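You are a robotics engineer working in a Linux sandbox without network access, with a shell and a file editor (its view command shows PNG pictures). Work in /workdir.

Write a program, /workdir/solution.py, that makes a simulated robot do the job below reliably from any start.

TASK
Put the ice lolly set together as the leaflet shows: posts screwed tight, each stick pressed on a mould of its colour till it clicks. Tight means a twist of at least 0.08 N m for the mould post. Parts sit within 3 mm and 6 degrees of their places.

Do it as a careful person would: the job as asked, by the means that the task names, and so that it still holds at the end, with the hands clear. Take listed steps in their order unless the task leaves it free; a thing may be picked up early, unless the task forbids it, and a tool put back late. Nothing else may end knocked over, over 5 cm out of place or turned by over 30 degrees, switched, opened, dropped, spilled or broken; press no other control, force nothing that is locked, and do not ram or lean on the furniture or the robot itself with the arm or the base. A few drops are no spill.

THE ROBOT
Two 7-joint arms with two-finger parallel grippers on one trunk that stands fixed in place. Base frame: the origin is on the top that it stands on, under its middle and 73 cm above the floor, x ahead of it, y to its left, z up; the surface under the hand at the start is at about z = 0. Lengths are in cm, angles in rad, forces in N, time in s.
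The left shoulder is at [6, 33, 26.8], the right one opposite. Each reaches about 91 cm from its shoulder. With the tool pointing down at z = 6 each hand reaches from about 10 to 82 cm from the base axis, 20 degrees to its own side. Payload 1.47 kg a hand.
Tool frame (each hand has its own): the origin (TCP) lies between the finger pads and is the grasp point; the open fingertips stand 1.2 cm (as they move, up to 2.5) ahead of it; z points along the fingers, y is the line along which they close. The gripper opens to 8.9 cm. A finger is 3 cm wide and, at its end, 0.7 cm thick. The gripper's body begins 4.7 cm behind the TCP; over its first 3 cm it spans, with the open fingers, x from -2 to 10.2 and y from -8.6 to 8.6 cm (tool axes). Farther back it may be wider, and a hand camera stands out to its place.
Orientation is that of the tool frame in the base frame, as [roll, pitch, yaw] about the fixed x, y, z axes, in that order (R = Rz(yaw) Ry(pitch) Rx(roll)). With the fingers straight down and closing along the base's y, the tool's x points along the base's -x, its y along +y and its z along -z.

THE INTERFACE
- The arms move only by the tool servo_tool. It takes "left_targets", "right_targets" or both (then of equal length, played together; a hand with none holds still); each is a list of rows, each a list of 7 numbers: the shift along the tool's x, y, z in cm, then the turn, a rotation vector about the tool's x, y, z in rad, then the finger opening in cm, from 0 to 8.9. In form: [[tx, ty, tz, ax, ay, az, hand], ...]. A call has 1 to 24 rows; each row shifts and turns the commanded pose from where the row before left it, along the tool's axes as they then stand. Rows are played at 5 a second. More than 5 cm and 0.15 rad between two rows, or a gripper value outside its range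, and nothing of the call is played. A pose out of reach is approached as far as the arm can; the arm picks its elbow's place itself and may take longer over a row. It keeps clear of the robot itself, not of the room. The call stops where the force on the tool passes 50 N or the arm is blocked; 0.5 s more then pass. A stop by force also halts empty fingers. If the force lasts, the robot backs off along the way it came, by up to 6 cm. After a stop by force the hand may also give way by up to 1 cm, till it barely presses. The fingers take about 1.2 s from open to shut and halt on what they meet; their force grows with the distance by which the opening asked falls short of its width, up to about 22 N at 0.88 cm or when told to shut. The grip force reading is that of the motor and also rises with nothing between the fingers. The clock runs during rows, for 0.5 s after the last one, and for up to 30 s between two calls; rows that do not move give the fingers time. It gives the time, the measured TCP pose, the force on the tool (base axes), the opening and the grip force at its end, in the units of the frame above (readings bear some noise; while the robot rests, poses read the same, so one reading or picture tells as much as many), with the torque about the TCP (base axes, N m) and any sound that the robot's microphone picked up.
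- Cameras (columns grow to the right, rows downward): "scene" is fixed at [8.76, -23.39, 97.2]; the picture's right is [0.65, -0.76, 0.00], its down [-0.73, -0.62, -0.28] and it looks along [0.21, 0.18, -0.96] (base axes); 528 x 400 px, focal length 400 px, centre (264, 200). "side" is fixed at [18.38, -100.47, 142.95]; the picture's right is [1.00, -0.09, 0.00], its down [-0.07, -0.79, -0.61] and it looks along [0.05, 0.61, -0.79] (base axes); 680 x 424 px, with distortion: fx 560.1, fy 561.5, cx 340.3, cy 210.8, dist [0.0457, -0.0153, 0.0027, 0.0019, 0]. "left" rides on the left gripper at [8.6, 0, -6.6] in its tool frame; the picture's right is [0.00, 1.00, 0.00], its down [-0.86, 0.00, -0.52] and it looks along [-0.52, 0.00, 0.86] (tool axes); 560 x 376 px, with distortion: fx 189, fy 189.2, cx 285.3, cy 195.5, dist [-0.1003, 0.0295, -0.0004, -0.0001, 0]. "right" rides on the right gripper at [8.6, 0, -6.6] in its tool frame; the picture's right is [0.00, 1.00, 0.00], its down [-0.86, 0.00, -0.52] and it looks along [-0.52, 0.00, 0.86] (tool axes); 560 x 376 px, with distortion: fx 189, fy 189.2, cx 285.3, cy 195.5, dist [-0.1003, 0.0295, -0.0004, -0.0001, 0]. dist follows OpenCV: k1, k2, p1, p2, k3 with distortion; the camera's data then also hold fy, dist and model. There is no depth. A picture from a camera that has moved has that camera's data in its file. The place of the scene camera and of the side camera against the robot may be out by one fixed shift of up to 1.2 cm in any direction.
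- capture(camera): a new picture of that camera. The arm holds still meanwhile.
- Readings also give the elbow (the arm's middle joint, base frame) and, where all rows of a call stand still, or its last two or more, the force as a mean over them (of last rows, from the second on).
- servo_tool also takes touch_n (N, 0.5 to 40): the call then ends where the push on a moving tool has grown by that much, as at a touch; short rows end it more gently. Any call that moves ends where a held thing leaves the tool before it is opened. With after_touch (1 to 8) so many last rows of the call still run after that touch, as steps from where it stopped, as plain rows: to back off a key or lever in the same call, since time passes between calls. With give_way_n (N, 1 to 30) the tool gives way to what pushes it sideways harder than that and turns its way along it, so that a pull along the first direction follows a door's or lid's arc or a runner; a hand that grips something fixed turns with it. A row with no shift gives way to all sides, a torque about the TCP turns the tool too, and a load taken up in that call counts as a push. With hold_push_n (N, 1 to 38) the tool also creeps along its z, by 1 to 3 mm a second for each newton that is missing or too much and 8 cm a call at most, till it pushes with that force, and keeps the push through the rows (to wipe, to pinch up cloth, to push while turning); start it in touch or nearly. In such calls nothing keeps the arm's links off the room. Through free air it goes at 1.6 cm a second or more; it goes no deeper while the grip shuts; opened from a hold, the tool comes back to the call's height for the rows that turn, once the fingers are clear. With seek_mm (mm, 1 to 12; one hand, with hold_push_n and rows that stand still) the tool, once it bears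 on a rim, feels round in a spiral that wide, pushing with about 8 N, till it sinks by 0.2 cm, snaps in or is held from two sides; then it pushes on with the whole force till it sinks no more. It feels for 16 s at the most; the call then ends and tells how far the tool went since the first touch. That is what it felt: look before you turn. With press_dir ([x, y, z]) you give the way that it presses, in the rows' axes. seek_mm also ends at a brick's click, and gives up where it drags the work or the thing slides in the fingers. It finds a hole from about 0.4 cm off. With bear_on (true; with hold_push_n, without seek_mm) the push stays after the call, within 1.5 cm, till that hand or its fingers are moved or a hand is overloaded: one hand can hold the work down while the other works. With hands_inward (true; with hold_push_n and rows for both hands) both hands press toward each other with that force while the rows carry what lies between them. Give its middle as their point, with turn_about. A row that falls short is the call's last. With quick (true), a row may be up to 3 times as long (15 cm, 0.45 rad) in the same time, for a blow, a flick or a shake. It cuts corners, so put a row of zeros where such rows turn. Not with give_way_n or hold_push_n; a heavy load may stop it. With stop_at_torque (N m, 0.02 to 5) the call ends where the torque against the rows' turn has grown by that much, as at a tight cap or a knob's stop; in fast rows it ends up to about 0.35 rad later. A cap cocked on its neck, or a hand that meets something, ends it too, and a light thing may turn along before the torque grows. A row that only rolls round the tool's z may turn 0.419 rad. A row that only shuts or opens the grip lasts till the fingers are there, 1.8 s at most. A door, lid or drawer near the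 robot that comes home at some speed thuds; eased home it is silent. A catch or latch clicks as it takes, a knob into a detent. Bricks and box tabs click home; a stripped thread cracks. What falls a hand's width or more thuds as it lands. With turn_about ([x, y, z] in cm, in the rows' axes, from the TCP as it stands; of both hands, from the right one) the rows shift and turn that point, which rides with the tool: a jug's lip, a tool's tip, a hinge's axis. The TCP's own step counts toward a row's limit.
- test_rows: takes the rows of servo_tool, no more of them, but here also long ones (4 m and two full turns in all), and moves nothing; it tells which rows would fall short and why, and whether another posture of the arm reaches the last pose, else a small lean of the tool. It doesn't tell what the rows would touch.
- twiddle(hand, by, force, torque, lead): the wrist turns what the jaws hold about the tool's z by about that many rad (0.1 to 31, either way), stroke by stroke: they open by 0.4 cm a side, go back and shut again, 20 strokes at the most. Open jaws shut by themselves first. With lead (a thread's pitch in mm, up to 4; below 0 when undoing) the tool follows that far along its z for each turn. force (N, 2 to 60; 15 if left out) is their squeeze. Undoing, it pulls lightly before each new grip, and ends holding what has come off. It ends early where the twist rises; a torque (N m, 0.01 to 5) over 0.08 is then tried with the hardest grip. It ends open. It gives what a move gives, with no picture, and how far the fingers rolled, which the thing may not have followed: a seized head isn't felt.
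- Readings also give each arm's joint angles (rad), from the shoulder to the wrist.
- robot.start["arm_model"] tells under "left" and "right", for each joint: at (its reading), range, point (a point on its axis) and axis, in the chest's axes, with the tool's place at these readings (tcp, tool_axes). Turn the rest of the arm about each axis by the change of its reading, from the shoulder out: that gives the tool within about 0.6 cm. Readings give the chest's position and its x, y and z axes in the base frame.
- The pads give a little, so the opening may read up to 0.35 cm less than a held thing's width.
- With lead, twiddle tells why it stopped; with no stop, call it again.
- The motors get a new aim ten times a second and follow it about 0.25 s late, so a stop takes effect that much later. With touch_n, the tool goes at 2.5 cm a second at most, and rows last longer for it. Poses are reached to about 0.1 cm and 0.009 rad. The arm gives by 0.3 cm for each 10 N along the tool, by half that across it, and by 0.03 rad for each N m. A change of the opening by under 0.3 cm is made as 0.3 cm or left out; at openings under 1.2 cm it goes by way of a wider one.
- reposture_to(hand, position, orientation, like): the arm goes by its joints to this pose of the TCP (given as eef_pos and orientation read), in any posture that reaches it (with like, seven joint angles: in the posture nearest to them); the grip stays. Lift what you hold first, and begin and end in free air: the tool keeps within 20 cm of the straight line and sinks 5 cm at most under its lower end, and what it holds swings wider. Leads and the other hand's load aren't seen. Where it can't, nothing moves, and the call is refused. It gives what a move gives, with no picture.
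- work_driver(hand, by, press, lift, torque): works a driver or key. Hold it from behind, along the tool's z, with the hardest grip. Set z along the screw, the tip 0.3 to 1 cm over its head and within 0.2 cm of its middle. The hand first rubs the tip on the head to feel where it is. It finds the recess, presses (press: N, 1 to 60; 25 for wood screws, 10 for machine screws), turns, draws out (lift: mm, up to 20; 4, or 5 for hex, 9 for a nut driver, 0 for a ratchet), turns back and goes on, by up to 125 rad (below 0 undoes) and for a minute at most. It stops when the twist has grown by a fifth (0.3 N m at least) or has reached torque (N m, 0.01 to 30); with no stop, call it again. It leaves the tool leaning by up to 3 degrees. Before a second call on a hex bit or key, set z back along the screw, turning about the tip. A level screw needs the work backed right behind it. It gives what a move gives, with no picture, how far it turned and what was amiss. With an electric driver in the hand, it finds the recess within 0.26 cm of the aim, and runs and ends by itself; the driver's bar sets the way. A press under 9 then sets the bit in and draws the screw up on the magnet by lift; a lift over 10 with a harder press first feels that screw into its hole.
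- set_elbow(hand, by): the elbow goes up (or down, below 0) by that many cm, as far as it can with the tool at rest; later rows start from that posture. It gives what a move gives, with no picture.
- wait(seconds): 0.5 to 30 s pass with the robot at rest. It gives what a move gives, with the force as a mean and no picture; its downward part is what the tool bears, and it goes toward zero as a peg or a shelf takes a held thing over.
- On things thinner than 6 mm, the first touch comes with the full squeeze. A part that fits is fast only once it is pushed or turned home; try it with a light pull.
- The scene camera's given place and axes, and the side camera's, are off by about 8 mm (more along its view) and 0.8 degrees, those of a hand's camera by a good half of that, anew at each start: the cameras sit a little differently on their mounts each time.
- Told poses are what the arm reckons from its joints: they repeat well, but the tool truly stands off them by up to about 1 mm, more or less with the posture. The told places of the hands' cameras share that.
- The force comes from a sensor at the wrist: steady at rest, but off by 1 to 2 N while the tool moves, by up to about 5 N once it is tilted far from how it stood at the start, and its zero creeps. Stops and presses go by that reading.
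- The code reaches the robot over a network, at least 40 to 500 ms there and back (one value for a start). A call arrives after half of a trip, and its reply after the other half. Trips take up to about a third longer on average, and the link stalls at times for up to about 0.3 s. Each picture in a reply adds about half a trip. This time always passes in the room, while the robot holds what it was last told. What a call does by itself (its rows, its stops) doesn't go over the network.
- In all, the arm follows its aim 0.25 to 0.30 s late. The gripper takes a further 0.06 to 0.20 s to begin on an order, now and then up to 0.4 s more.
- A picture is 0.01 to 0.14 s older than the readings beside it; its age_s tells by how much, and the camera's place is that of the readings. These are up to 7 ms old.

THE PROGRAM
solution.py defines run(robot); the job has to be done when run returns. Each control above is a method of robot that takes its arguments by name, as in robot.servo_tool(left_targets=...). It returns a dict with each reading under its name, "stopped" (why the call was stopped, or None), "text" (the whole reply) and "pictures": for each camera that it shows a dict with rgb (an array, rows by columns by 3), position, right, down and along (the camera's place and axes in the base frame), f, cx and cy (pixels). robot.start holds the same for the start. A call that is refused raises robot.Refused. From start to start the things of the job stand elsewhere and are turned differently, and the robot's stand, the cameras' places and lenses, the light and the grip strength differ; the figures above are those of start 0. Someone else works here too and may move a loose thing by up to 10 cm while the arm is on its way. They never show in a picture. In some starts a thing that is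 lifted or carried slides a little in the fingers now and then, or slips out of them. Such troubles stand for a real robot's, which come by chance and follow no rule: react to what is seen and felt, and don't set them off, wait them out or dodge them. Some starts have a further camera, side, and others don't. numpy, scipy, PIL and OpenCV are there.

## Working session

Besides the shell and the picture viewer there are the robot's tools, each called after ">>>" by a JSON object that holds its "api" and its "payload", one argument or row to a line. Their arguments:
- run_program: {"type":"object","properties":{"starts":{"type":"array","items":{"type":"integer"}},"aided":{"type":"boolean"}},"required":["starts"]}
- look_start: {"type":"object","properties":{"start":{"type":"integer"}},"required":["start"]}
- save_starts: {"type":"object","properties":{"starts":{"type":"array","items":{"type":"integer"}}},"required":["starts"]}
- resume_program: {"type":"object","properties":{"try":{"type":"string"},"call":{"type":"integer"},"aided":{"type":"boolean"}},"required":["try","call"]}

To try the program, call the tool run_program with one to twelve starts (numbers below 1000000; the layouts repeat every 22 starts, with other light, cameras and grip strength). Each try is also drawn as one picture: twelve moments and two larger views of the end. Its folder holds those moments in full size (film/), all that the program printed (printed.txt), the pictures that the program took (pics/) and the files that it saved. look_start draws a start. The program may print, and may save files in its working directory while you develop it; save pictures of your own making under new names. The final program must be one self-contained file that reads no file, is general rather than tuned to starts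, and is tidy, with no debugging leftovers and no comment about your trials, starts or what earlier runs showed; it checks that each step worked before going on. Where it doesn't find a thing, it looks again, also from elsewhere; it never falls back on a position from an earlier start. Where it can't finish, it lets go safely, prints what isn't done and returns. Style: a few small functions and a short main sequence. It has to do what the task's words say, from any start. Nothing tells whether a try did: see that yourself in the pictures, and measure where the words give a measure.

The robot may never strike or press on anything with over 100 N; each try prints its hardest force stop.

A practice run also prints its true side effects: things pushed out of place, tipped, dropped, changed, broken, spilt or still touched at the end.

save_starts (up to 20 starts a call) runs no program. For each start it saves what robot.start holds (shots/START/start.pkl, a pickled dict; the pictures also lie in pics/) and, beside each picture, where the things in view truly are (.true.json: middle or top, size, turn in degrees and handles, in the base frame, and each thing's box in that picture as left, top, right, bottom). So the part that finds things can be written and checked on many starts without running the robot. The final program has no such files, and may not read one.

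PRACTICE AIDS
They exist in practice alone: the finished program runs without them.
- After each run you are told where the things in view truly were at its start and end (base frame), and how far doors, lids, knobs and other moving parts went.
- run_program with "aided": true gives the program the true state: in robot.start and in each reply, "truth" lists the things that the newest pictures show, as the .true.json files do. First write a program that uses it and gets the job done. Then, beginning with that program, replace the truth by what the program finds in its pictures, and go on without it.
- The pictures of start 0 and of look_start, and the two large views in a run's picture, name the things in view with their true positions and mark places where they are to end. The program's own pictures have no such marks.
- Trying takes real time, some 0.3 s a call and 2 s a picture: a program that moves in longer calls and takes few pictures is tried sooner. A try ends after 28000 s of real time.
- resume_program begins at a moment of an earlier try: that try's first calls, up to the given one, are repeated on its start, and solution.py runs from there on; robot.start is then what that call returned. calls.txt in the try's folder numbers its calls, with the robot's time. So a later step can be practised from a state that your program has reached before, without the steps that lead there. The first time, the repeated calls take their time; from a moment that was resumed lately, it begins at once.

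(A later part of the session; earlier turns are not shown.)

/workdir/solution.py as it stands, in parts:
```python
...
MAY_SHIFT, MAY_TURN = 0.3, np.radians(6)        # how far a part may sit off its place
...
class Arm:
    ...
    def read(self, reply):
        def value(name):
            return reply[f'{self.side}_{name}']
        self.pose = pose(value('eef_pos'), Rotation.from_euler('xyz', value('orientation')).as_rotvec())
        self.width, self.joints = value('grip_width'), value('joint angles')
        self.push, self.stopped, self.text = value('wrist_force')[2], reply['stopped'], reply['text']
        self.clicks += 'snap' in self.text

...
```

```bash
cd /workdir && cat src/c_plan.py src/d_bench.py
```

```text
# ------------------------------------------------------------------------------------ planning

FIXTURES = [Box(pose((0, 0, -50)), (300, 300, 50)),                                       # the table
            Box(pose((1, 0, 5.2)), (8.2, 3.5, 5.2)), Box(pose((-1, 0, 20)), (3, 3, 20))]  # the trunk
# The ways to vary a grip: a tilt of the tool in the plane of the pads, or a shift across the fingers.
VARIANTS = [(0, 0), (0, 0.8), (0, -0.8), *((way * tilt, 0) for tilt in np.radians([10, 20, 32, 45, 58, 75, 90])
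                                           for way in (1, -1))]


class Room:
    """Boxes that a hand has to keep clear of and that a camera cannot see through."""

    def __init__(self, boxes):
        frames, self.owners = inv([box.pose for box in boxes]), [box.owner for box in boxes]
        self.turns, self.shifts = frames[:, :3, :3].transpose(0, 2, 1), frames[:, None, :3, 3]
        self.halves = np.array([box.halves for box in boxes])[:, None]
        self.rounding = np.array([box.rounding for box in boxes])[:, None]

    def gaps(self, centres, radii=0):
        outside = np.maximum(np.abs(centres @ self.turns + self.shifts) - self.halves, 0)
        return (norm(outside, axis=2) - self.rounding).min(0) - radii

    def gap(self, balls):
        return self.gaps(balls[:, :3], balls[:, 3]).min()

    def hides(self, eye, points, part):
        """Which of the part's points lie behind something else, as seen from eye."""
        start = eye[None] @ self.turns + self.shifts
        way = (points - eye) @ self.turns + 1e-9
        middle, half = -start / way, (self.halves + self.rounding[..., None] * 0.9) / np.abs(way)
        enter, leave = (middle - half).max(2), (middle + half).min(2)
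        others = [owner is not part for owner in self.owners]
        return ((0 < enter) & (enter < np.minimum(leave, 0.995)))[others].any(0)


def holds_on(kind, stands):
    """Where the middle between the fingertips may be on a part, in its frame, with the width there and a cost."""
    lowest, across, along = GRIPS[kind]
    lowest = 0.15 if kind == 'deck' and not stands else lowest      # the base's rim may lie right under it
    count = 12 if kind == 'post' else 4
    straight = kind == 'deck' or (kind == 'post' and stands)
    for turn, (pitch, shift) in itertools.product(range(count), VARIANTS[:1] if straight else VARIANTS):
        width, heading = along if turn % 2 else across, 2 * np.pi * turn / count
        height = lowest + 1.5 * (np.cos(pitch) + abs(np.sin(pitch)))
        if width is not None:
            tips = tool_pose((0, 0, height), heading) @ pose(turn=(0, pitch, 0)) @ pose((shift, 0, 1.5))
            yield tips, width, abs(shift) + 0.5 * (width != across)
        if kind == 'post' and not stands and pitch == 0:        # by its two ends
            for way in (1, -1):
                yield upright((0, 0, 3.7), heading) @ pose(turn=(way * np.pi / 2, 0, 0)) @ pose((shift, 0, .8)), 7.4, 3


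def grasps(part):
    """Tool poses that would grip the part, each with the width between the pads and a cost."""
    floor = 0 if part.stands else part.points()[:, 2].min()
    for tips, width, cost in holds_on(part.kind, part.stands):
        tips = part.pose @ tips
        if tips[2, 2] < -0.5 and abs(tips[2, 1]) < 0.3:
            corner = apply(tips, [(x, y, 0) for x in (-1.5, 1.5) for y in (-width / 2, width / 2)])[:, 2].min()
            tool = raised(tips, max(0, floor + 0.15 - corner)) @ pose((0, 0, -tip_reach(width)))
            yield tool, width, cost + 2 * np.arccos(min(-tool[2, 2], 1))


def core(part):
    """Points along the part's axis."""
    return apply(part.pose, np.outer(np.linspace(0.5, SHAPES[part.kind][-1][-1][0] - 0.5, 8), UP))


def strain(arm, tool, opening, room):
    """The cost of a tool pose: small where there is room and the joints are far from their ends."""
    wrist = arm.wrist(tool)
    stretch, fold = norm(wrist + 6 * UP), arm.fold(tool)
    if tool[2, 2] > -0.5 or stretch > 70.5 or fold < 10.5 or norm(wrist[:2]) < 13.5:
        return np.inf
    gap, to_other_shoulder = room.gap(arm.balls(tool, opening)), norm(tool[:2, 3] - arm.shoulder[:2] * [1, -1])
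    excess = [0.4 - gap, stretch - 65, 13.5 - fold, abs(arm.polar(tool)[3]) - 2.4, 28 - to_other_shoulder]
    return np.maximum(excess, 0) @ [2, 0.3, 0.5, 3, 0.3] if gap > 0.05 else np.inf


# ------------------------------------------------------------------------------------ finding the parts

def lying(height, tilt, half_length):
    """The rests of a part on its side, its top to either end."""
    rest = pose((0, half_length, height), (np.pi / 2 + tilt, 0, 0))
    return [(rest, 0), (upright((0, 0, 0), np.pi) @ rest, 0)]


# The ways in which a loose part may rest, each with the top of the rack that it then stands in.
RESTS = {'deck': [(pose((0, 0, height)), 0) for height in (2, 1, 0)], 'post': [(pose(), 0), *lying(.95, 0, 3.7)],
         'mould': [(pose((0, 0, .6)), 3.0), (pose(), 0), *lying(.7, -.1, 4.2)],
         'stick': [(pose((0, 0, .8)), 5.8), *lying(2.75, .23, 5.0)]}
# How a part that is let go of at its seat may stick there, seen from the seat.
CAUGHT = {'post': [pose((0, 0, .4)), *(upright((0, 0, .6), yaw) @ pose(turn=(.4, 0, 0)) for yaw in range(6))],
          'deck': [pose()], 'mould': [pose()], 'stick': [pose((0, 0, height)) for height in (0, 1.1, 2.2, 3.3)]}
SEEN = 0.3      # the least match of a part that is really there


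def grade(parts, views, freedom, **options):
    """Fits the parts, and tells how surely they are there: a wrong guess is faint along a part of its outline."""
    quality = fit(parts, views, freedom, **options)
    return quality + 2 * match(parts, views, 0.5) if quality > SEEN else -np.inf


def screen(views, parts):
    """Tells the views which parts may hide others."""
    boxes = FIXTURES[1:] + [box for part in parts for box in part.boxes()]
    for view in views:
        view.room = Room(boxes + view.carried)


class Bench:
    """What is known of the table, and how the arms get about over it."""

    def __init__(self, robot):
        self.robot = robot
        self.arms = self.left, self.right = Arm(robot, 'left'), Arm(robot, 'right')
        self.base, self.deck = Part('base', 'blue'), Part('deck', 'white')
        coloured = [Part(kind, colour) for kind in ('mould', 'stick') for colour, _, _ in SLOTS]
        self.parts = [self.base, self.deck, *coloured, Part('post', 'grey'), Part('post', 'grey')]
        self.centre, self.leaflet_foot, self.furniture, self.neighbour = None, None, [], []
        self.sights = []            # the views of the set since it was last touched
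        self.pending = None         # the part last taken up and the seat that it was meant for
        self.surveyed = self.steadying = False

    def other(self, arm):
        return self.right if arm is self.left else self.left

    @property
    def deck_astray(self):
        return bool(self.pending) and self.pending[0] is self.deck and not self.deck.placed

    def built(self):
        return [part for part in self.parts if part.placed]

    def loose(self, kind):
        return [part for part in self.parts if part.kind == kind and not part.placed]

    def seats(self, part):
        """The part's free places, turned in each way that it may sit there, in the base's frame."""
        places = {'post': [(STUD_X, 0), (-STUD_X, 0)], 'deck': [(0, 0)]}.get(part.kind)
        places = places or [(x, y) for colour, x, y in SLOTS if colour == part.colour]
        taken = [apply(inv(self.base.pose), p.position)[:2] for p in self.built() if p.kind == part.kind]
        turns = 6 if part.kind == 'post' else 2
        return [upright((*place, SEAT_HEIGHTS[part.kind]), 2 * np.pi * turn / turns)
                for place in places if all(norm(other - place) > 2 for other in taken) for turn in range(turns)]

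    def found(self):
        return [part for part in self.parts if part.pose is not None]

    def obstacles(self, arm, without=(), own_column=True):
        other = self.other(arm)
        boxes = FIXTURES + self.furniture + self.neighbour
        boxes += [box for part in self.found() if part not in without for box in part.boxes()]
        boxes.append(Box(pose(other.shoulder * [1, 1, .5]), (0, 0, 16), 4.8))
        if self.leaflet_foot is not None:
            boxes.append(Box(pose(self.leaflet_foot, (0, 0.66, 0)) @ pose((5, 0, 17)), (5, 24, 17)))
        if own_column:
            boxes.append(Box(pose(arm.shoulder * [1, 1, .5]), (0, 0, 16), 7))
        if self.steadying and arm is self.right:
            boxes += [Box(pose(ball[:3]), (0, 0, 0), ball[3] - 0.3) for ball in other.balls()]
        return boxes

    def room(self, arm, *without, own_column=True):
        return Room(self.obstacles(arm, without, own_column))

    def clearings(self, part):
        """The emptiest spots of the table."""
        room, spots = Room(self.obstacles(self.right, [part])[1:]), []
        cells = [self.centre * [1, 1, 0] + (x, y, 0) for x in range(-24, 7, 2) for y in range(-26, 27, 2)]
        cells = [cell for cell in cells if all(norm((cell - arm.shoulder)[:2]) > 25 for arm in self.arms)]
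        for gap, *cell in sorted(np.c_[room.gaps(np.array(cells)), cells].tolist(), reverse=True):
            if gap > 4.5 and all(norm(np.subtract(cell, spot)) > 7 for spot in spots):
                spots.append(cell)
        return spots[:4]

    def travel(self, arm, goal):
        """Goes up, across and down to the goal, as low as leaves room for the hand and its load."""
        room, tried = self.room(arm, arm.load, own_column=False), []
        cargo = np.zeros((0, 3)) if arm.load is None else apply(arm.held, np.vstack(PIECES[arm.load.kind]))
        for height in np.arange(min(arm.aim[2, 3], goal[2, 3], 39), 40, 1.5):
            ends = [raised(end, max(0, height - end[2, 3])) for end in (arm.aim, goal)]
            way = arm.route(ends, 2.5)[len(arm.route(ends[:1], 2.5)) - 1:]
            gap = min(room.gap(np.vstack([arm.balls(p), np.c_[apply(p, cargo), np.zeros(len(cargo))]])) for p in way)
            tried.append((min(gap, 0.9) - 0.005 * height, ends))
            if gap > 0.9:
                break
        stops = [arm.aim, *max(tried, key=lambda entry: entry[0])[1], goal]
        arm.move(*[b for a, b in zip(stops, stops[1:]) if not np.allclose(a, b)] or [goal])

    def park(self, arm):
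        try:
            if not arm.parked:
                self.travel(arm, arm.parking())
        except Trouble:         # a folded arm cannot rise on the spot, but can on its way out
            arm.move(arm.parking())
        if abs(arm.joints[2]) > 0.3:
            arm.settle(arm.parking())

    def make_way(self, arm):
        if not self.steadying:
            self.park(self.other(arm))

    def look(self, arm, where=None):
        if where is not None:
            self.travel(arm, where)
        if arm.load:
            arm.load.pose = arm.pose @ arm.held
        hands = arm.balls(arm.pose, min(arm.width, 8.9))[:-2]
        if self.steadying:
            hands = np.vstack([hands, self.other(arm).balls()])
        view = View(arm, self.robot.capture(camera=arm.side)['pictures'][arm.side], hands)
        screen([view], self.found())
        return view

    def survey(self):
        """Looks the table over and finds all parts; from the second time on, it looks from more places."""
        views, stations = [], [(33, 38), (23, 30), (42, 30)] if self.surveyed else [(33, 38)]
        self.surveyed = True
        for arm, ys in ((self.left, (22, 2)), (self.right, (-48, -22))):
            self.make_way(arm)
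            arm.opening = 8.9
            views += [self.look(arm, tool_pose((x, y, z), 0)) for y in ys for x, z in stations]
        if self.centre is None:
            views += self.calibrate(views)
        self.find_all(views)

    def calibrate(self, views):
        """Finds the deck, and learns each camera's mount and colour cast from close views of it."""
        for arm in self.arms:
            arm.mount = np.zeros(6)
            arm.white[:] = 1.6 * np.median([np.median(view.rgb[:200]) for view in views if view.arm is arm])
        deck, close = self.deck, []
        by_arm = {arm: [view for view in views if view.arm is arm] for arm in self.arms}
        guesses = [guess for _, guess in spots(Part('deck', 'white', *RESTS['deck'][0]), views, True, 30)]
        scores = [sum(max(grade([guess], own, RESTING), 0) for own in by_arm.values()) for guess in guesses]
        if max(scores) < 4 * SEEN:      # no hand goes close to a mere guess
            raise Trouble('the deck is not found')
        deck.pose = guesses[np.argmax(scores)].pose
        self.furniture = [Box(deck.pose @ pose((x, 0, -1)), (1, 5, 1)) for x in (-7.8, 7.8)]        # the deck's rest
        self.furniture.append(Box(deck.pose @ pose((0, 0, -1.7)), (7.8, .6, .3)))
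        self.leaflet_foot = deck.position * [1, 1, 0] + [7.5, 0, 0]
        for arm in self.arms[::-1]:
            self.make_way(arm)
            fit([deck], by_arm[arm], RESTING)
            own = [self.look(arm, where) for where in self.round_deck(arm)]
            if fit([deck], own, RESTING * [1, 1, .1, 1, 1, 1], calibrate=arm, reaches=(14, 9, 6, 3, 2, 2)) < 0.45:
                raise Trouble('the deck is not found')
            line = apply(deck.pose, [(x, 0, 0.4) for x in np.linspace(-8, 8, 30)])
            arm.white = np.median(np.vstack([sample(view.rgb, view.project(line)[None])[0] for view in own]), 0)
            close += own
        self.centre = deck.position
        return close

    def round_deck(self, arm):
        azimuth = arm.polar(self.deck.pose @ DOWNWARD)[1]
        for roll, side, height in ((-1.6, 0, 15), (0, 4, 17), (1.6, 0, 15), (0.4, -6, 13)):
            spot = apply(upright(self.deck.position, azimuth + roll), (-3, side, height))
            radius, *rest = arm.polar(tool_pose(spot, azimuth + roll))
            yield arm.from_polar(min(radius, 66), *rest)

    def find_all(self, views):
        if self.deck_astray:        # it may hide the base
            screen(views, [])
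            self.find([self.deck], views, [])
        known = self.find_set(views)
        for _, group in itertools.groupby([part for part in self.parts if not part.placed], str):
            group = list(group)
            screen(views, known)
            self.find(group, views, known)
            known += group
        for kind in ('mould', 'stick'):
            self.note_rack([part for part in self.loose(kind) if part.rack])
        for part in self.parts:     # the leaflet leans behind the deck, and behind whatever has rolled up to it
            if not part.stands:
                self.leaflet_foot[0] = np.clip(part.points()[:, 0].max() + 2, self.leaflet_foot[0], self.centre[0] + 13)
        if not self.neighbour:      # someone else's things stand to the left of the moulds
            edge = max(part.position[1] for part in self.loose('mould')) + 14
            self.neighbour = [Box(pose((40, edge + 30, 10)), (40, 30, 10))]
        self.sights = []

    def vacant(self, known, depth):
        """The cells of the grid that are in front of the leaflet and not taken by a known part."""
        allowed = (abs(GRID[..., 1] - self.centre[1]) < 50) & (GRID[..., 0] < self.centre[0] + depth)
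        allowed &= norm(abs(GRID - [6, 0]) - [0, 33], axis=2) > 8.5         # the feet of the arms
        for part in known:
            if part is not self.base:
                local = (GRID - part.middle[:2]) @ part.pose[:2, :2] if part is self.deck else GRID - part.middle[:2]
                allowed &= (abs(local) > ((12, 6) if part is self.deck else 2.2)).any(2)
        return allowed

    def guesses(self, group, views, known):
        """Where these like parts may be: as before, or anywhere; after a mishap also on their side or in a seat."""
        kind, colour = group[0].kind, group[0].colour
        yield from ((0.6, Part(kind, colour, part.pose, part.rack)) for part in group if part.pose is not None)
        for rest in RESTS[kind] if self.pending else RESTS[kind][:1]:
            like = Part(kind, colour, *rest)
            allowed = self.vacant(known, 5 if like.stands and kind != 'post' else 10)
            for score, guess in spots(like, views, allowed, 10):
                in_tray = (abs(apply(inv(self.base.pose), guess.middle)[:2]) < (11, 5.3)).all()
                yield score, Part(kind, colour, raised(guess.pose, 0.4 * in_tray), guess.rack)
        if self.pending and self.pending[0] in group:
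            yield from ((0.6, Part(kind, colour, self.base.pose @ self.pending[1] @ rest)) for rest in CAUGHT[kind])

    def find(self, group, views, known):
        ranked, askew = [], self.deck_astray and self.deck in group
        for score, guess in self.guesses(group, views, known):
            freedom = LOOSE if askew or not guess.stands else RESTING
            score += grade([guess], nearest(views, guess), freedom, reaches=(9, 5, 3, 2) if askew else (5, 3, 2))
            ranked += [(score, guess)] if score > -np.inf else []
        for part in group:
            if not ranked:
                raise Trouble(f'a {part} is not found')
            best = max(ranked, key=lambda entry: entry[0])[1]
            part.pose, part.rack = best.pose, best.rack
            ranked = [entry for entry in ranked if norm((entry[1].middle - best.middle)[:2]) > 3.5]

    def note_rack(self, parts):
        """Parts in one rack are turned alike; the rack round each of them is in the way from now on."""
        yaw = np.angle(sum(np.exp(2j * yaw_of(part.pose)) for part in parts)) / 2
        for part in parts:
            part.pose = upright(part.position, yaw)
            self.furniture.append(Box(upright((*part.position[:2], part.rack / 2), yaw), (3.4, 2.4, part.rack / 2)))

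    def find_set(self, views):
        """Finds what is built so far, which may have been moved as a whole, and returns its parts."""
        built, top = self.built(), self.deck if self.deck.placed else self.base
        rest = pose((0, 0, SEAT_HEIGHTS['deck'] if self.deck.placed else 0))
        facing, ranked = np.pi / 2 if top.pose is None else yaw_of(top.pose), []

        def put(where):
            for part in built:
                part.pose = part.pose if part is top else where @ inv(top.pose) @ part.pose
            top.pose = where
            screen(views, built + [self.deck])

        guesses = [guess.pose for _, guess in spots(Part(top.kind, top.colour, rest), views, self.vacant([], 6.5), 3)]
        for guess in [top.pose] * (top.pose is not None) + guesses:
            put(upright(guess[:3, 3], facing + wrap(2 * (yaw_of(guess) - facing)) / 2))
            ranked.append((grade(built, nearest(views, top) or views, RESTING), top.pose))
        score, where = max(ranked, key=lambda entry: entry[0])
        put(where)
        if score == -np.inf:
            raise Trouble(f'the {top} is not found')
        return built

    def track(self, view):
        """Follows what is built so far in a new view, in doubt also from higher up. Tells whether it stayed put."""
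        built, before = self.built(), self.base.pose
        fit(built, [view], RESTING, reaches=(12, 7, 4, 2.5, 2))
        if match(built, [view], 1 / 3) < (0.07 if self.deck.placed else 0.25):
            self.find_set([view, self.look(view.arm, raised(view.arm.aim, 14))])
        screen([view], self.found())
        stayed = drift(before, self.base.pose) < 0.7
        self.sights = [view] + (self.sights[:2] if stayed else [])
        fit(built, self.sights, RESTING, reaches=(3, 2))
        return stayed
```

```bash
cd /workdir && cat src/e_job.py; diff old/src_083/e_job.py src/e_job.py
```

```text
# ------------------------------------------------------------------------------------ the job

# From how high above its seat a part is lowered, to where, with what push, and below which height it is in.
ENTRIES = {'post': (2.0, -0.2, 6, 0.74), 'deck': (2.0, -0.4, 3.5, 0.45), 'mould': (6.8, -0.5, 3.5, 0.9),
           'stick': (6.4, 4.3, 3.5, 4.9)}
STUD_TOP = 1.03     # how far above its seat a post is that stands on the top of its stud
PECKS = [(radius * np.cos(angle), radius * np.sin(angle))
         for radius, count in ((0, 1), (0.24, 6), (0.45, 12)) for angle in 2 * np.pi * np.arange(count) / count]
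# Tool poses, in the base's frame, that rest both open fingertips on the deck's left end; the flattest come first.
DECK_HOLDS = [upright((10.15 + 2 * turn, 0, 7.4), turn) @ tool_pose((0, 0, 0), 0, (0, lean, 0))
              @ pose((-1.5, 0, -tip_reach(8.9))) for lean in (0.9, 0.72, 0.55) for turn in (0, -0.28)]
# The shift and turn of a stick that pass in each round of straightening: at first well short of what is allowed.
LIMITS = np.linspace((0.6, 0.5), (1, 1), 4) * (MAY_SHIFT, MAY_TURN)


def stroke(rest, confirming):
    """For a post with this angle of its thread left: how far to turn it, how far to push and the turn of a row."""
    if rest > 2.8:
        return rest - 2.7, 0.35, 0.4
    if rest > 0.3:      # the push keeps the light base from turning along
        return rest + 0.6, 0.7, 0.1
    return 0.25 if confirming else 1, 0.9, 0.1


class Job(Bench):
    lost = True         # whether the table has to be looked over before going on
    turned = 0.0        # how far the post in hand is screwed on

    def hands(self):
        return [self.right] if self.steadying else self.arms

    def nearer_arm(self):
        return min(self.arms, key=lambda arm: norm(self.base.position - arm.shoulder))

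    def options(self, part, start, goals):
        """The ways to take the part from start to one of the goals, the easiest first."""
        ghost, found = Part(part.kind, part.colour, start), []
        for arm in self.hands():
            room, around = self.room(arm, part), self.room(arm, part, self.base)    # the tray's floor will be felt
            covered = part.kind == 'post' and not ghost.stands and around.gaps(core(ghost) + 1.3 * UP).min() < 0.6
            for pick, width, cost in [] if covered else grasps(ghost):
                cost += strain(arm, pick, width + 1.4, around) + 0.3 * arm.parked
                if cost < np.inf and not ghost.stands and around.gap(arm.balls(raised(pick, 1.5), width + 1.4)) < 0:
                    continue
                for goal in goals if cost < np.inf else []:
                    place = goal @ inv(start) @ pick
                    (reach, _, _, roll, _, _), source = arm.polar(place), arm.polar(pick)
                    total = cost + strain(arm, place, width + 1.0, room) + 0.1 * abs(roll - source[3])
                    way = norm((goal - start)[:2, 3])
                    total += 2 * (way > 1) + (0.02 * (reach + source[0]) + 0.3 * way) * (part.kind == 'post')
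                    found += [(total, arm, pick, width, place, goal)] if total < np.inf else []
        return [option[1:] for option in sorted(found, key=lambda option: option[0])]

    def plan(self, part, goals):
        """The easiest way that the arm can follow: the arm, the grip, its width and the goal."""
        refused = []
        for arm, pick, width, place, goal in self.options(part, part.pose, goals):
            if len(refused) > 150 or any(pick is other for other in refused):
                continue
            self.make_way(arm)
            if abs(arm.joints[2]) > 0.8:
                arm.shift_elbow(20)
            if not arm.can_follow([raised(pick, 8), pick]):
                refused.append(pick)
            elif not arm.can_follow([raised(pick, 8), raised(place, 7), place]):
                refused.append(place)
            else:
                return arm, pick, width, goal
        return None

    def approach(self, part, goals):
        """Brings a hand over the part and looks, anew if the part is not quite where it was thought."""
        for _ in range(4):
            if not (plan := self.plan(part, goals)):
                break
            arm, pick, width, goal = plan
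            arm.opening, before = width + 1.4, part.pose
            freedom = ROUND if part.kind == 'post' and part.stands else RESTING
            if fit([part], [self.look(arm, raised(pick, 8))], freedom) < SEEN:
                break
            if drift(before, part.pose) < 1:
                return arm, part.pose @ inv(before) @ pick, width, goal
        raise Trouble(f'the {part} cannot be taken where it was')

    def pinch(self, arm, part, width):
        """Shuts the fingers on the part, which centres it between them."""
        arm.grip(0)
        if abs(arm.width - width) > 0.4:
            raise Trouble(f'the {part} is not in the fingers')
        aside = apply(inv(arm.pose) @ part.pose, (0, 0, max(GRIPS[part.kind][0], 0)))[1]
        part.pose = pose(-aside * arm.pose[:3, 1]) @ part.pose

    def pinch_across(self, arm, post, width):
        """Centres the post at right angles to the grip that follows, if there is room for that."""
        pick, room = arm.aim, self.room(arm, post)
        sweeps = [[pick @ pose(turn=(0, 0, way * np.pi * k / 8)) for k in range(1, 5)] for way in (1, -1)]
        cost, sweep = min(((sum(strain(arm, at, width + 1.4, room) for at in sweep), sweep) for sweep in sweeps),
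                          key=lambda entry: entry[0])
        if cost < np.inf:
            arm.play(sweep + sweep[-1:])
            self.pinch(arm, post, width)
            arm.grip(width + 1.4)
            arm.play(sweep[-2::-1] + [pick, pick])

    def take(self, part, goals):
        """Grips the part, and returns the arm and the goal that it has chosen, in the base's frame."""
        arm, pick, width, goal = self.approach(part, goals)
        leeway = 0 if part.stands else 0.6          # beside a lying part the fingertips go down till they touch
        arm.move(raised(pick, 4))
        if arm.lower(4 + leeway, 4, 0.5 - leeway / 2) and arm.pose[2, 3] > pick[2, 3] + leeway + 0.1:
            raise Trouble(f'the fingers met something on the way to the {part}')
        if part.kind == 'post' and part.stands:
            self.pinch_across(arm, part, width)
        self.pinch(arm, part, width)
        arm.load, arm.grasp, arm.source, arm.held = part, arm.width, part.pose, inv(arm.pose) @ part.pose
        self.pending, part.rack = (part, inv(self.base.pose) @ goal), 0
        return arm, self.pending[1]

    def offset(self, arm, seat):
        """Where the held part is, seen from its seat."""
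        return (inv(self.base.pose @ seat) @ arm.pose @ arm.held)[:3, 3]

    def entered(self, arm):
        part, seat = self.pending
        offset = self.offset(arm, seat)
        return norm(offset[:2]) < 0.7 and offset[2] < ENTRIES[part.kind][-1]

    def regard(self, arm, view):
        """Sees whether the held part has slid in the fingers."""
        part, before = arm.load, arm.load.pose
        freedom = [.15, .15, 1, .02, .02, .005] if part is self.deck else [.03, .03, 1, .005, .005, .005]
        quality = fit([part], [view], np.array(freedom), pivot=pose(arm.pose[:3, 3]), reaches=(12, 7, 4, 2.5, 2))
        if quality > SEEN and (part is self.deck or drift(before, part.pose) > 0.38):
            arm.held = inv(arm.pose) @ part.pose

    def line_up(self, arm, seat, height):
        """Carries the held part to this height over its seat, checking both by sight."""
        if arm.load is self.deck:       # it will hide the base
            self.track(self.look(arm, raised(arm.aim, 9)))
        for _ in range(3):
            view = self.look(arm, raised(self.base.pose @ seat @ inv(arm.held), height + 1))
            self.regard(arm, view)
            if arm.load is self.deck or self.track(view):
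                return arm.move(raised(self.base.pose @ seat @ inv(arm.held), height))
        raise Trouble('the set does not stay put')

    def enter(self, arm, seat):
        """Lowers the held part into its seat; where it meets a rim, it is lifted and tried at the spots round about."""
        part = arm.load
        height, depth, push, _ = ENTRIES[part.kind]
        self.turned = self.left.clicks = self.right.clicks = 0
        self.line_up(arm, seat, height)
        level = rim = STUD_TOP
        for x, y in PECKS:
            if x or y:
                height = level + 0.35
                arm.play([raised(arm.aim, 0.35), *[pose((x, y, height)) @ self.base.pose @ seat @ inv(arm.held)] * 2])
            arm.lower(height - depth, push, max(0.12, (height - depth) / 17))
            level = self.offset(arm, seat)[2]
            rim = max(rim, level)
            if part.kind == 'post' and level < rim - 0.06 and not self.entered(arm):    # on the stud's chamfer
                arm.seek(2)
            if self.entered(arm):
                return
        if part.kind == 'post':         # it may have slid and caught the thread, and would then drag the base along
            arm.load = None
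        raise Trouble(f'the {part} does not go into its place')

    def put_down(self, arm, where, height):
        part = arm.load
        self.travel(arm, raised(where @ inv(arm.held), height))
        arm.lower(height + 0.5, 3, height / 15)
        part.pose = where
        self.let_go(arm)

    def let_go(self, arm):
        arm.load = None
        arm.servo([arm.pose])
        arm.grip(min(8.9, arm.width + 1.1))
        arm.move(raised(arm.aim, 7), slack=3)

    def finish(self, arm, part, seat):
        """Lets go and looks. A post's twist and a stick's click have told already; the rest must be seen in place."""
        part.pose, part.seat, part.placed, self.sights = self.base.pose @ seat, seat, True, []
        self.let_go(arm)
        view = self.look(arm)
        self.track(view)
        if part.kind in ('deck', 'mould') and match([part], [view]) < 0.2:
            part.placed = False
            raise Trouble(f'the {part} does not sit in its place')

    def clear_of_shoulder(self, arm):
        """The least move of the base, within the room it has, that spares both arms a pose folded too tightly."""
        rim = ring(1.9, *SHAPES['base'][0][-1][1:], 2)
        rim = np.vstack([rim + share * (np.roll(rim, 1, axis=0) - rim) for share in np.arange(0, 1, 0.1)])
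        room = self.room(arm, self.base, own_column=False)

        def cost(move):
            where = pose((*move[:2], 0)) @ self.base.pose @ upright((0, 0, 0), move[2])
            studs = apply(where, [(STUD_X, 0, 0), (-STUD_X, 0, 0)]) - arm.shoulder
            excess = [20.5 - norm(studs[:, :2], axis=1).min(), 14 - self.left.fold(where @ DECK_HOLDS[0]),
                      -room.gaps(apply(where, rim), 0.8).min()]
            return np.maximum(excess, 0) @ [4, 0.7, 8] + norm(move * [1, 1, 8])

        moves = np.array(list(itertools.product(np.arange(0, 4.1, .5), range(-2, 3), np.arange(-.3, .31, .05))))
        moves = moves[abs(moves[:, 2]) < 0.1 * norm(moves[:, :2], axis=1) + 0.01]      # it turns only as it slides
        *shift, turn = min(moves, key=cost)
        return pose((*shift, 0)) @ self.base.pose @ upright((0, 0, 0), turn)

    def slide_base(self):
        """Where the base lies too near a shoulder, two fingertips on it draw it out a little."""
        arm = self.nearer_arm()
        for _ in range(3):
            goal, room = self.clear_of_shoulder(arm), self.room(arm, self.base)
            if drift(self.base.pose, goal) < 1.2:
                return
            holds = [tool_pose((x, -2.5, 0.5), -np.pi / 2, (lean, 0, 0)) @ pose((-1.5, 0, -tip_reach(8.9)))
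                     for x in (0, 3, -3) for lean in (0.1, 0.2, 0.3)]
            hold = min(holds, key=lambda h: sum(strain(arm, at @ h, 8.9, room) for at in (self.base.pose, goal)))
            self.make_way(arm)
            arm.opening = 8.9
            self.travel(arm, raised(self.base.pose @ hold, 1.5))
            if not arm.lower(2.5, 4):
                raise Trouble('the base is not felt where it was')
            arm.play(arm.route([goal @ inv(self.base.pose) @ raised(arm.aim, -0.1)], 0.4))
            self.base.pose = goal
            self.track(self.look(arm, raised(arm.aim, 12)))

    def screw(self, arm, post):
        """Turns the post home, stroke by stroke, till the twist stops the hand, and then pulls it up once more."""
        (radius, azimuth, *_), height, room = arm.polar(arm.pose), arm.aim[2, 3], self.room(arm, post)
        height += self.turned * THREAD_PITCH / (2 * np.pi)

        def at(roll, push=0.0):
            return arm.from_polar(radius, azimuth, height - push - self.turned * THREAD_PITCH / (2 * np.pi), roll)

        def rolls(end, step):
            start = arm.polar(arm.aim)[3]
            return np.linspace(start, end, int(abs(end - start) / step) + 2)[1:]

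        span, stops = 0.6, 0
        while span < 1.95 and all(strain(arm, at(side * (span + 0.2)), 3, room) < 9 for side in (1, -1)):
            span += 0.2
        for _ in range(int(16 / span) + 6):
            start, rest = arm.polar(arm.aim)[3], THREAD_ANGLE - self.turned
            confirming = arm.stopped and rest <= 0.3
            turn, push, step = stroke(rest, confirming)
            end = min(max(start - turn, -span), start)
            arm.play([at(start, push)] * 2)
            arm.play([at(roll, push) for roll in rolls(end, step)], stop_at_torque=0.14)
            stops += bool(arm.stopped)
            now = arm.polar(arm.pose)[3]
            self.turned += start - now
            if confirming or (stops >= 2 and self.turned > THREAD_ANGLE / 2):
                return
            if now < 0.6 - span or self.turned > THREAD_ANGLE + 0.5:
                arm.play([at(now)])
                arm.grip(2.9)
                arm.play([at(roll) for roll in rolls(span, 0.41)])
                arm.grip(0)
                if abs(arm.width - GRIPS['post'][1]) > 0.4:
                    break
        raise Trouble(f'the {post} does not come tight')

    def steady(self):
        """Rests the left fingertips on the deck's end, which would tip when a stick is pressed."""
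        arm = self.left
        holds = sorted((self.base.pose @ hold for hold in DECK_HOLDS), key=lambda hold: max(0, 12.5 - arm.fold(hold)))
        radius, azimuth, *_ = arm.polar(holds[0])
        self.make_way(arm)
        arm.opening, ready = 8.9, arm.from_polar(max(radius - 6, 30), azimuth + 0.35, 28, 1.6)
        self.travel(arm, ready)
        arm.settle(ready)
        for hold in holds:
            if self.room(arm, self.deck).gap(arm.balls(hold)) > 0 and arm.can_follow([raised(hold, 8), hold]):
                self.travel(arm, raised(hold, 1.2))
                if not arm.lower(2, 3) or abs(arm.pose[2, 3] - hold[2, 3]) > 0.5:
                    raise Trouble('the deck is not felt where it was')
                arm.play([raised(arm.aim, -0.3)] * 2)
                self.steadying, self.sights = True, []
                return
        raise Trouble('the left hand cannot steady the deck')

    def press(self, arm, stick, seat):
        """Pushes the stick down, harder and harder, till it has clicked."""
        arm.lower(max(self.offset(arm, seat)[2], 0) + 0.9, 12, 0.25)
        if not (self.left.clicks or self.right.clicks):     # its plug may stand on the mould's rim
            arm.seek(4)
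        while not (self.left.clicks or self.right.clicks):
            if arm.push > 42 or (inv(self.base.pose @ seat) @ arm.aim @ arm.held)[2, 3] < -2.5:
                raise Trouble(f'the {stick} does not click')
            arm.play([raised(arm.aim, -0.2)] * 2)

    def places(self, part):
        return [self.base.pose @ seat for seat in self.seats(part)]

    def roll_out(self, post):
        """Rolls a post that lies where no grip can reach it toward the open, under the shut fingertips."""
        line, across, around = core(post), np.cross(post.pose[:3, 2], UP), Room(self.obstacles(self.right, [post])[1:])
        way = max(across, -across, key=lambda way: np.minimum(around.gaps(line + 1.5 * way + UP), 4).mean())
        ways, rooms = [], {arm: self.room(arm, post) for arm in self.arms}
        for arm, point, ahead, turn in itertools.product(self.arms, line[1:6], (-1, -.4, .2, .8), (0, np.pi)):
            start = tool_pose(point + ahead * way + (0.9 + tip_reach(0)) * UP, np.arctan2(way[1], way[0]) + turn)
            end = pose((3.4 - 2 * ahead) * way) @ start
            cost = sum(strain(arm, at, 0, rooms[arm]) for at in (start, end)) + 0.02 * arm.polar(start)[0]
            ways.append((cost + ahead + 0.1 * norm(point - line[3]), arm, start, end))
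        cost, arm, start, end = min(ways, key=lambda entry: entry[0])
        if cost == np.inf:
            raise Trouble(f'no hand can get at the {post}')
        self.make_way(arm)
        arm.opening = 0
        self.travel(arm, raised(start, 3))
        if arm.lower(3.6, 3, 0.25):
            arm.play([raised(arm.aim, -0.25)] * 2)
            arm.play(arm.route([end @ inv(start) @ arm.aim], 0.3))
        self.survey()

    def relay(self, part):
        """Sets the part down on a clear spot from where it can go on: upright if a hand can, else on its side."""
        goals, spots = self.places(part), self.clearings(part)
        for rest in [rest for rest, rack in RESTS[part.kind] if not rack and part is not self.deck][:-1]:
            rests = [upright(spot, yaw) @ rest for spot in spots for yaw in np.arange(8) * np.pi / 4]
            goals = [where for where in rests if self.options(part, where, goals)]
            if self.plan(part, goals):
                arm, goal = self.take(part, goals)
                return self.put_down(arm, self.base.pose @ goal, 2)
        if part.stands or part.kind != 'post':
            raise Trouble(f'no hand can take the {part} to its place')
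        self.roll_out(part)

    def next_part(self, kind):
        """Of the parts that a hand can take to a seat: one half in, a fallen one, or the nearest to a shoulder."""
        def effort(part):
            begun = min(norm((part.position - place[:3, 3])[:2]) for place in self.places(part)) < 1
            reach = min(norm((part.position - arm.shoulder)[:2]) for arm in self.arms)
            return not begun, part.stands, -part.position[1] if kind == 'post' else reach

        for _ in range(6):
            parts = sorted(self.loose(kind), key=effort)
            for part in parts if kind != 'post' or parts[0].stands else []:     # a post is screwed on from above
                if (kind != 'post' or part.stands) and self.plan(part, self.places(part)):
                    return part
            self.relay(parts[0])
        raise Trouble(f'no hand can take a {kind} to its place')

    def mount(self, kind):
        """Puts one more part of this kind into its place."""
        if kind == 'stick' and not self.steadying:
            self.steady()
        part = self.next_part(kind)
        arm, seat = self.take(part, self.places(part))
        if not self.entered(arm):
            self.enter(arm, seat)
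        arm.load = None
        if kind == 'post':
            self.screw(arm, part)
        if kind == 'stick':
            self.press(arm, part, seat)
        self.finish(arm, part, seat)

    def beyond_ends(self, arm):
        """Tool poses from which the base's two ends are seen under the deck."""
        for turn in (0, np.pi):
            outward = self.base.pose @ upright((0, 0, 0), turn) @ tool_pose((12, 0, 20), 0)
            radius, azimuth, height, roll, _, _ = arm.polar(outward)
            yield arm.from_polar(max(radius, 21), azimuth, height, np.clip(roll, -2, 2))

    def crooked(self, shift, turn):
        """Looks the whole set over, and returns the sticks that are off their places by more than this."""
        arm, sticks = self.nearer_arm(), [part for part in self.parts if part.kind == 'stick']
        self.make_way(arm)
        views = [self.look(arm, where) for where in (*self.beyond_ends(arm), *self.round_deck(arm))]
        self.track(views[-1])
        fit(self.parts, views, RESTING, calibrate=arm, reaches=(4, 3, 2))
        fit([self.base], views[:2], RESTING, reaches=(3, 2))        # the deck has some play on the posts
        for part in (self.deck, *sticks):
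            fit([part], views, RESTING)
        errors = [inv(self.base.pose @ stick.seat) @ stick.pose for stick in sticks]
        return [stick for stick, off in zip(sticks, errors) if norm(off[:2, 3]) > shift or abs(yaw_of(off)) > turn]

    def set_right(self, stick):
        """Grips a stick that is on its mould, and eases both into the middle of their place."""
        seen, base = stick.pose, self.base.pose
        arm, seat = self.take(stick, [base @ stick.seat])
        along = (inv(stick.pose) @ seen)[0, 3]      # along the pads, the look from all sides is the more exact one
        arm.held = arm.held @ pose((along * (abs(along) < MAY_SHIFT), 0, 0))
        for _ in range(5):
            arm.play([base @ seat @ inv(arm.pose @ arm.held) @ arm.aim] * 2)
            if norm(self.offset(arm, seat)[:2]) < 0.04:
                break
        arm.load = None
        arm.grip(arm.width + 0.5)
        self.finish(arm, stick, seat)
        if drift(base, self.base.pose) < MAY_SHIFT:     # only the deck has slid, within its play
            self.base.pose = base

    def straighten(self):
        """A click shakes the other moulds; any that has turned or slid in its slot is set right."""
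        self.withdraw()
        for shift, turn in LIMITS:
            if not (crooked := self.crooked(shift, turn)):
                return
            for stick in crooked:
                self.set_right(stick)
        raise Trouble('a mould stays askew in its slot')

    def withdraw(self):
        """Puts back what is held and takes both hands out of the way."""
        for arm in self.arms[::-1]:
            arm.read(self.robot.wait(seconds=1))
            if arm.holds and not self.entered(arm):
                self.put_down(arm, arm.source, 6.5)
            elif arm.pose[2, 3] < 21:
                self.let_go(arm)
            arm.load = None
            self.park(arm)
        self.steadying = False

    def attempt(self, step, *arguments):
        """Does the step; after a mishap it looks the table over afresh and tries again."""
        for _ in range(5):
            try:
                if self.lost:
                    self.withdraw()
                    self.survey()
                    self.lost = False
                return step(*arguments)
            except (Trouble, self.robot.Refused) as trouble:
                self.lost, why = True, trouble
        raise Trouble(why)

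    def retire(self):
        """Ends the work with both hands empty and parked."""
        for _ in range(3):
            try:
                return self.withdraw()
            except (Trouble, self.robot.Refused) as trouble:
                why = trouble
        print(f'The hands are not parked, as {why}.')


def run(robot):
    job = Job(robot)
    try:
        job.attempt(job.slide_base)
        for kind in ('post', 'deck', 'mould', 'stick'):
            while job.loose(kind):
                job.attempt(job.mount, kind)
        job.attempt(job.straighten)
    except Trouble as why:
        print(f'Stopped, as {why}.', *(f'A {part} is not in place.' for part in job.parts if not part.placed))
    job.retire()
13a14,15
> # The shift and turn of a stick that pass in each round of straightening: at first well short of what is allowed.
> LIMITS = np.linspace((0.6, 0.5), (1, 1), 4) * (MAY_SHIFT, MAY_TURN)
361,362c363,371
<     def crooked(self, share):
<         """Looks the whole set over, and returns the sticks that are off by more than this share of what they may be."""
---
>     def beyond_ends(self, arm):
>         """Tool poses from which the base's two ends are seen under the deck."""
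>         for turn in (0, np.pi):
>             outward = self.base.pose @ upright((0, 0, 0), turn) @ tool_pose((12, 0, 20), 0)
>             radius, azimuth, height, roll, _, _ = arm.polar(outward)
>             yield arm.from_polar(max(radius, 21), azimuth, height, np.clip(roll, -2, 2))
> 
>     def crooked(self, shift, turn):
>         """Looks the whole set over, and returns the sticks that are off their places by more than this."""
365c374
<         views = [self.look(arm, where) for where in self.round_deck(arm)]
---
>         views = [self.look(arm, where) for where in (*self.beyond_ends(arm), *self.round_deck(arm))]
368,369c377,379
<         for stick in sticks:
<             fit([stick], views, RESTING)
---
>         fit([self.base], views[:2], RESTING, reaches=(3, 2))        # the deck has some play on the posts
>         for part in (self.deck, *sticks):
>             fit([part], views, RESTING)
371,372c381
<         return [stick for stick, error in zip(sticks, errors)
<                 if norm(error[:2, 3]) > share * MAY_SHIFT or abs(yaw_of(error)) > share * MAY_TURN]
---
>         return [stick for stick, off in zip(sticks, errors) if norm(off[:2, 3]) > shift or abs(yaw_of(off)) > turn]
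375,377c384,386
<         """Grips a stick that is on its mould, and eases both into the middle of their slot."""
<         seen = stick.pose
<         arm, seat = self.take(stick, [self.base.pose @ stick.seat])
---
>         """Grips a stick that is on its mould, and eases both into the middle of their place."""
>         seen, base = stick.pose, self.base.pose
>         arm, seat = self.take(stick, [base @ stick.seat])
381c390
<             arm.play([self.base.pose @ seat @ inv(arm.pose @ arm.held) @ arm.aim] * 2)
---
>             arm.play([base @ seat @ inv(arm.pose @ arm.held) @ arm.aim] * 2)
386a396,397
>         if drift(base, self.base.pose) < MAY_SHIFT:     # only the deck has slid, within its play
>             self.base.pose = base
391,392c402,403
<         for share in (0.5, 0.65, 0.8, 1):
<             if not (crooked := self.crooked(share)):
---
>         for shift, turn in LIMITS:
>             if not (crooked := self.crooked(shift, turn)):
```

```bash
cd /workdir && rm -rf old/src_backdrop && cp -r src old/src_backdrop && cp old/src_088/*.py src/ && python - <<'E'
p='src/e_job.py'
s=open(p).read()
a="(along * (abs(along) < MAY_SHIFT), 0, 0)"
assert a in s
s=s.replace(a,"(along * (abs(along) < 2 * MAY_SHIFT), 0, 0)")
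open(p,'w').write(s)
E
dev/build.sh; cat dev/build.sh; diff -r old/src_088 src; awk 'length>120' solution.py; wc -l solution.py; md5sum solution.py; python -c "import solution; print('ok')"; python -m pyflakes solution.py 2>&1 | head; cp solution.py old/solution_089.py; rm -rf old/src_089; cp -r src old/src_089
```

```text
1313 solution.py
#!/bin/bash
# usage: build.sh [extra files appended after the program]
cd /workdir; cat src/a_base.py src/b_vision.py src/c_plan.py src/d_bench.py src/e_job.py "$@" > solution.py; python -m py_compile solution.py && wc -l solution.py
diff -r old/src_088/e_job.py src/e_job.py
388c388
<         arm.held = arm.held @ pose((along * (abs(along) < MAY_SHIFT), 0, 0))
---
>         arm.held = arm.held @ pose((along * (abs(along) < 2 * MAY_SHIFT), 0, 0))
1313 solution.py
7f2b8b188fc1c7683263a037d2b4fc1b  solution.py
ok
python3.13: No module named pyflakes
```

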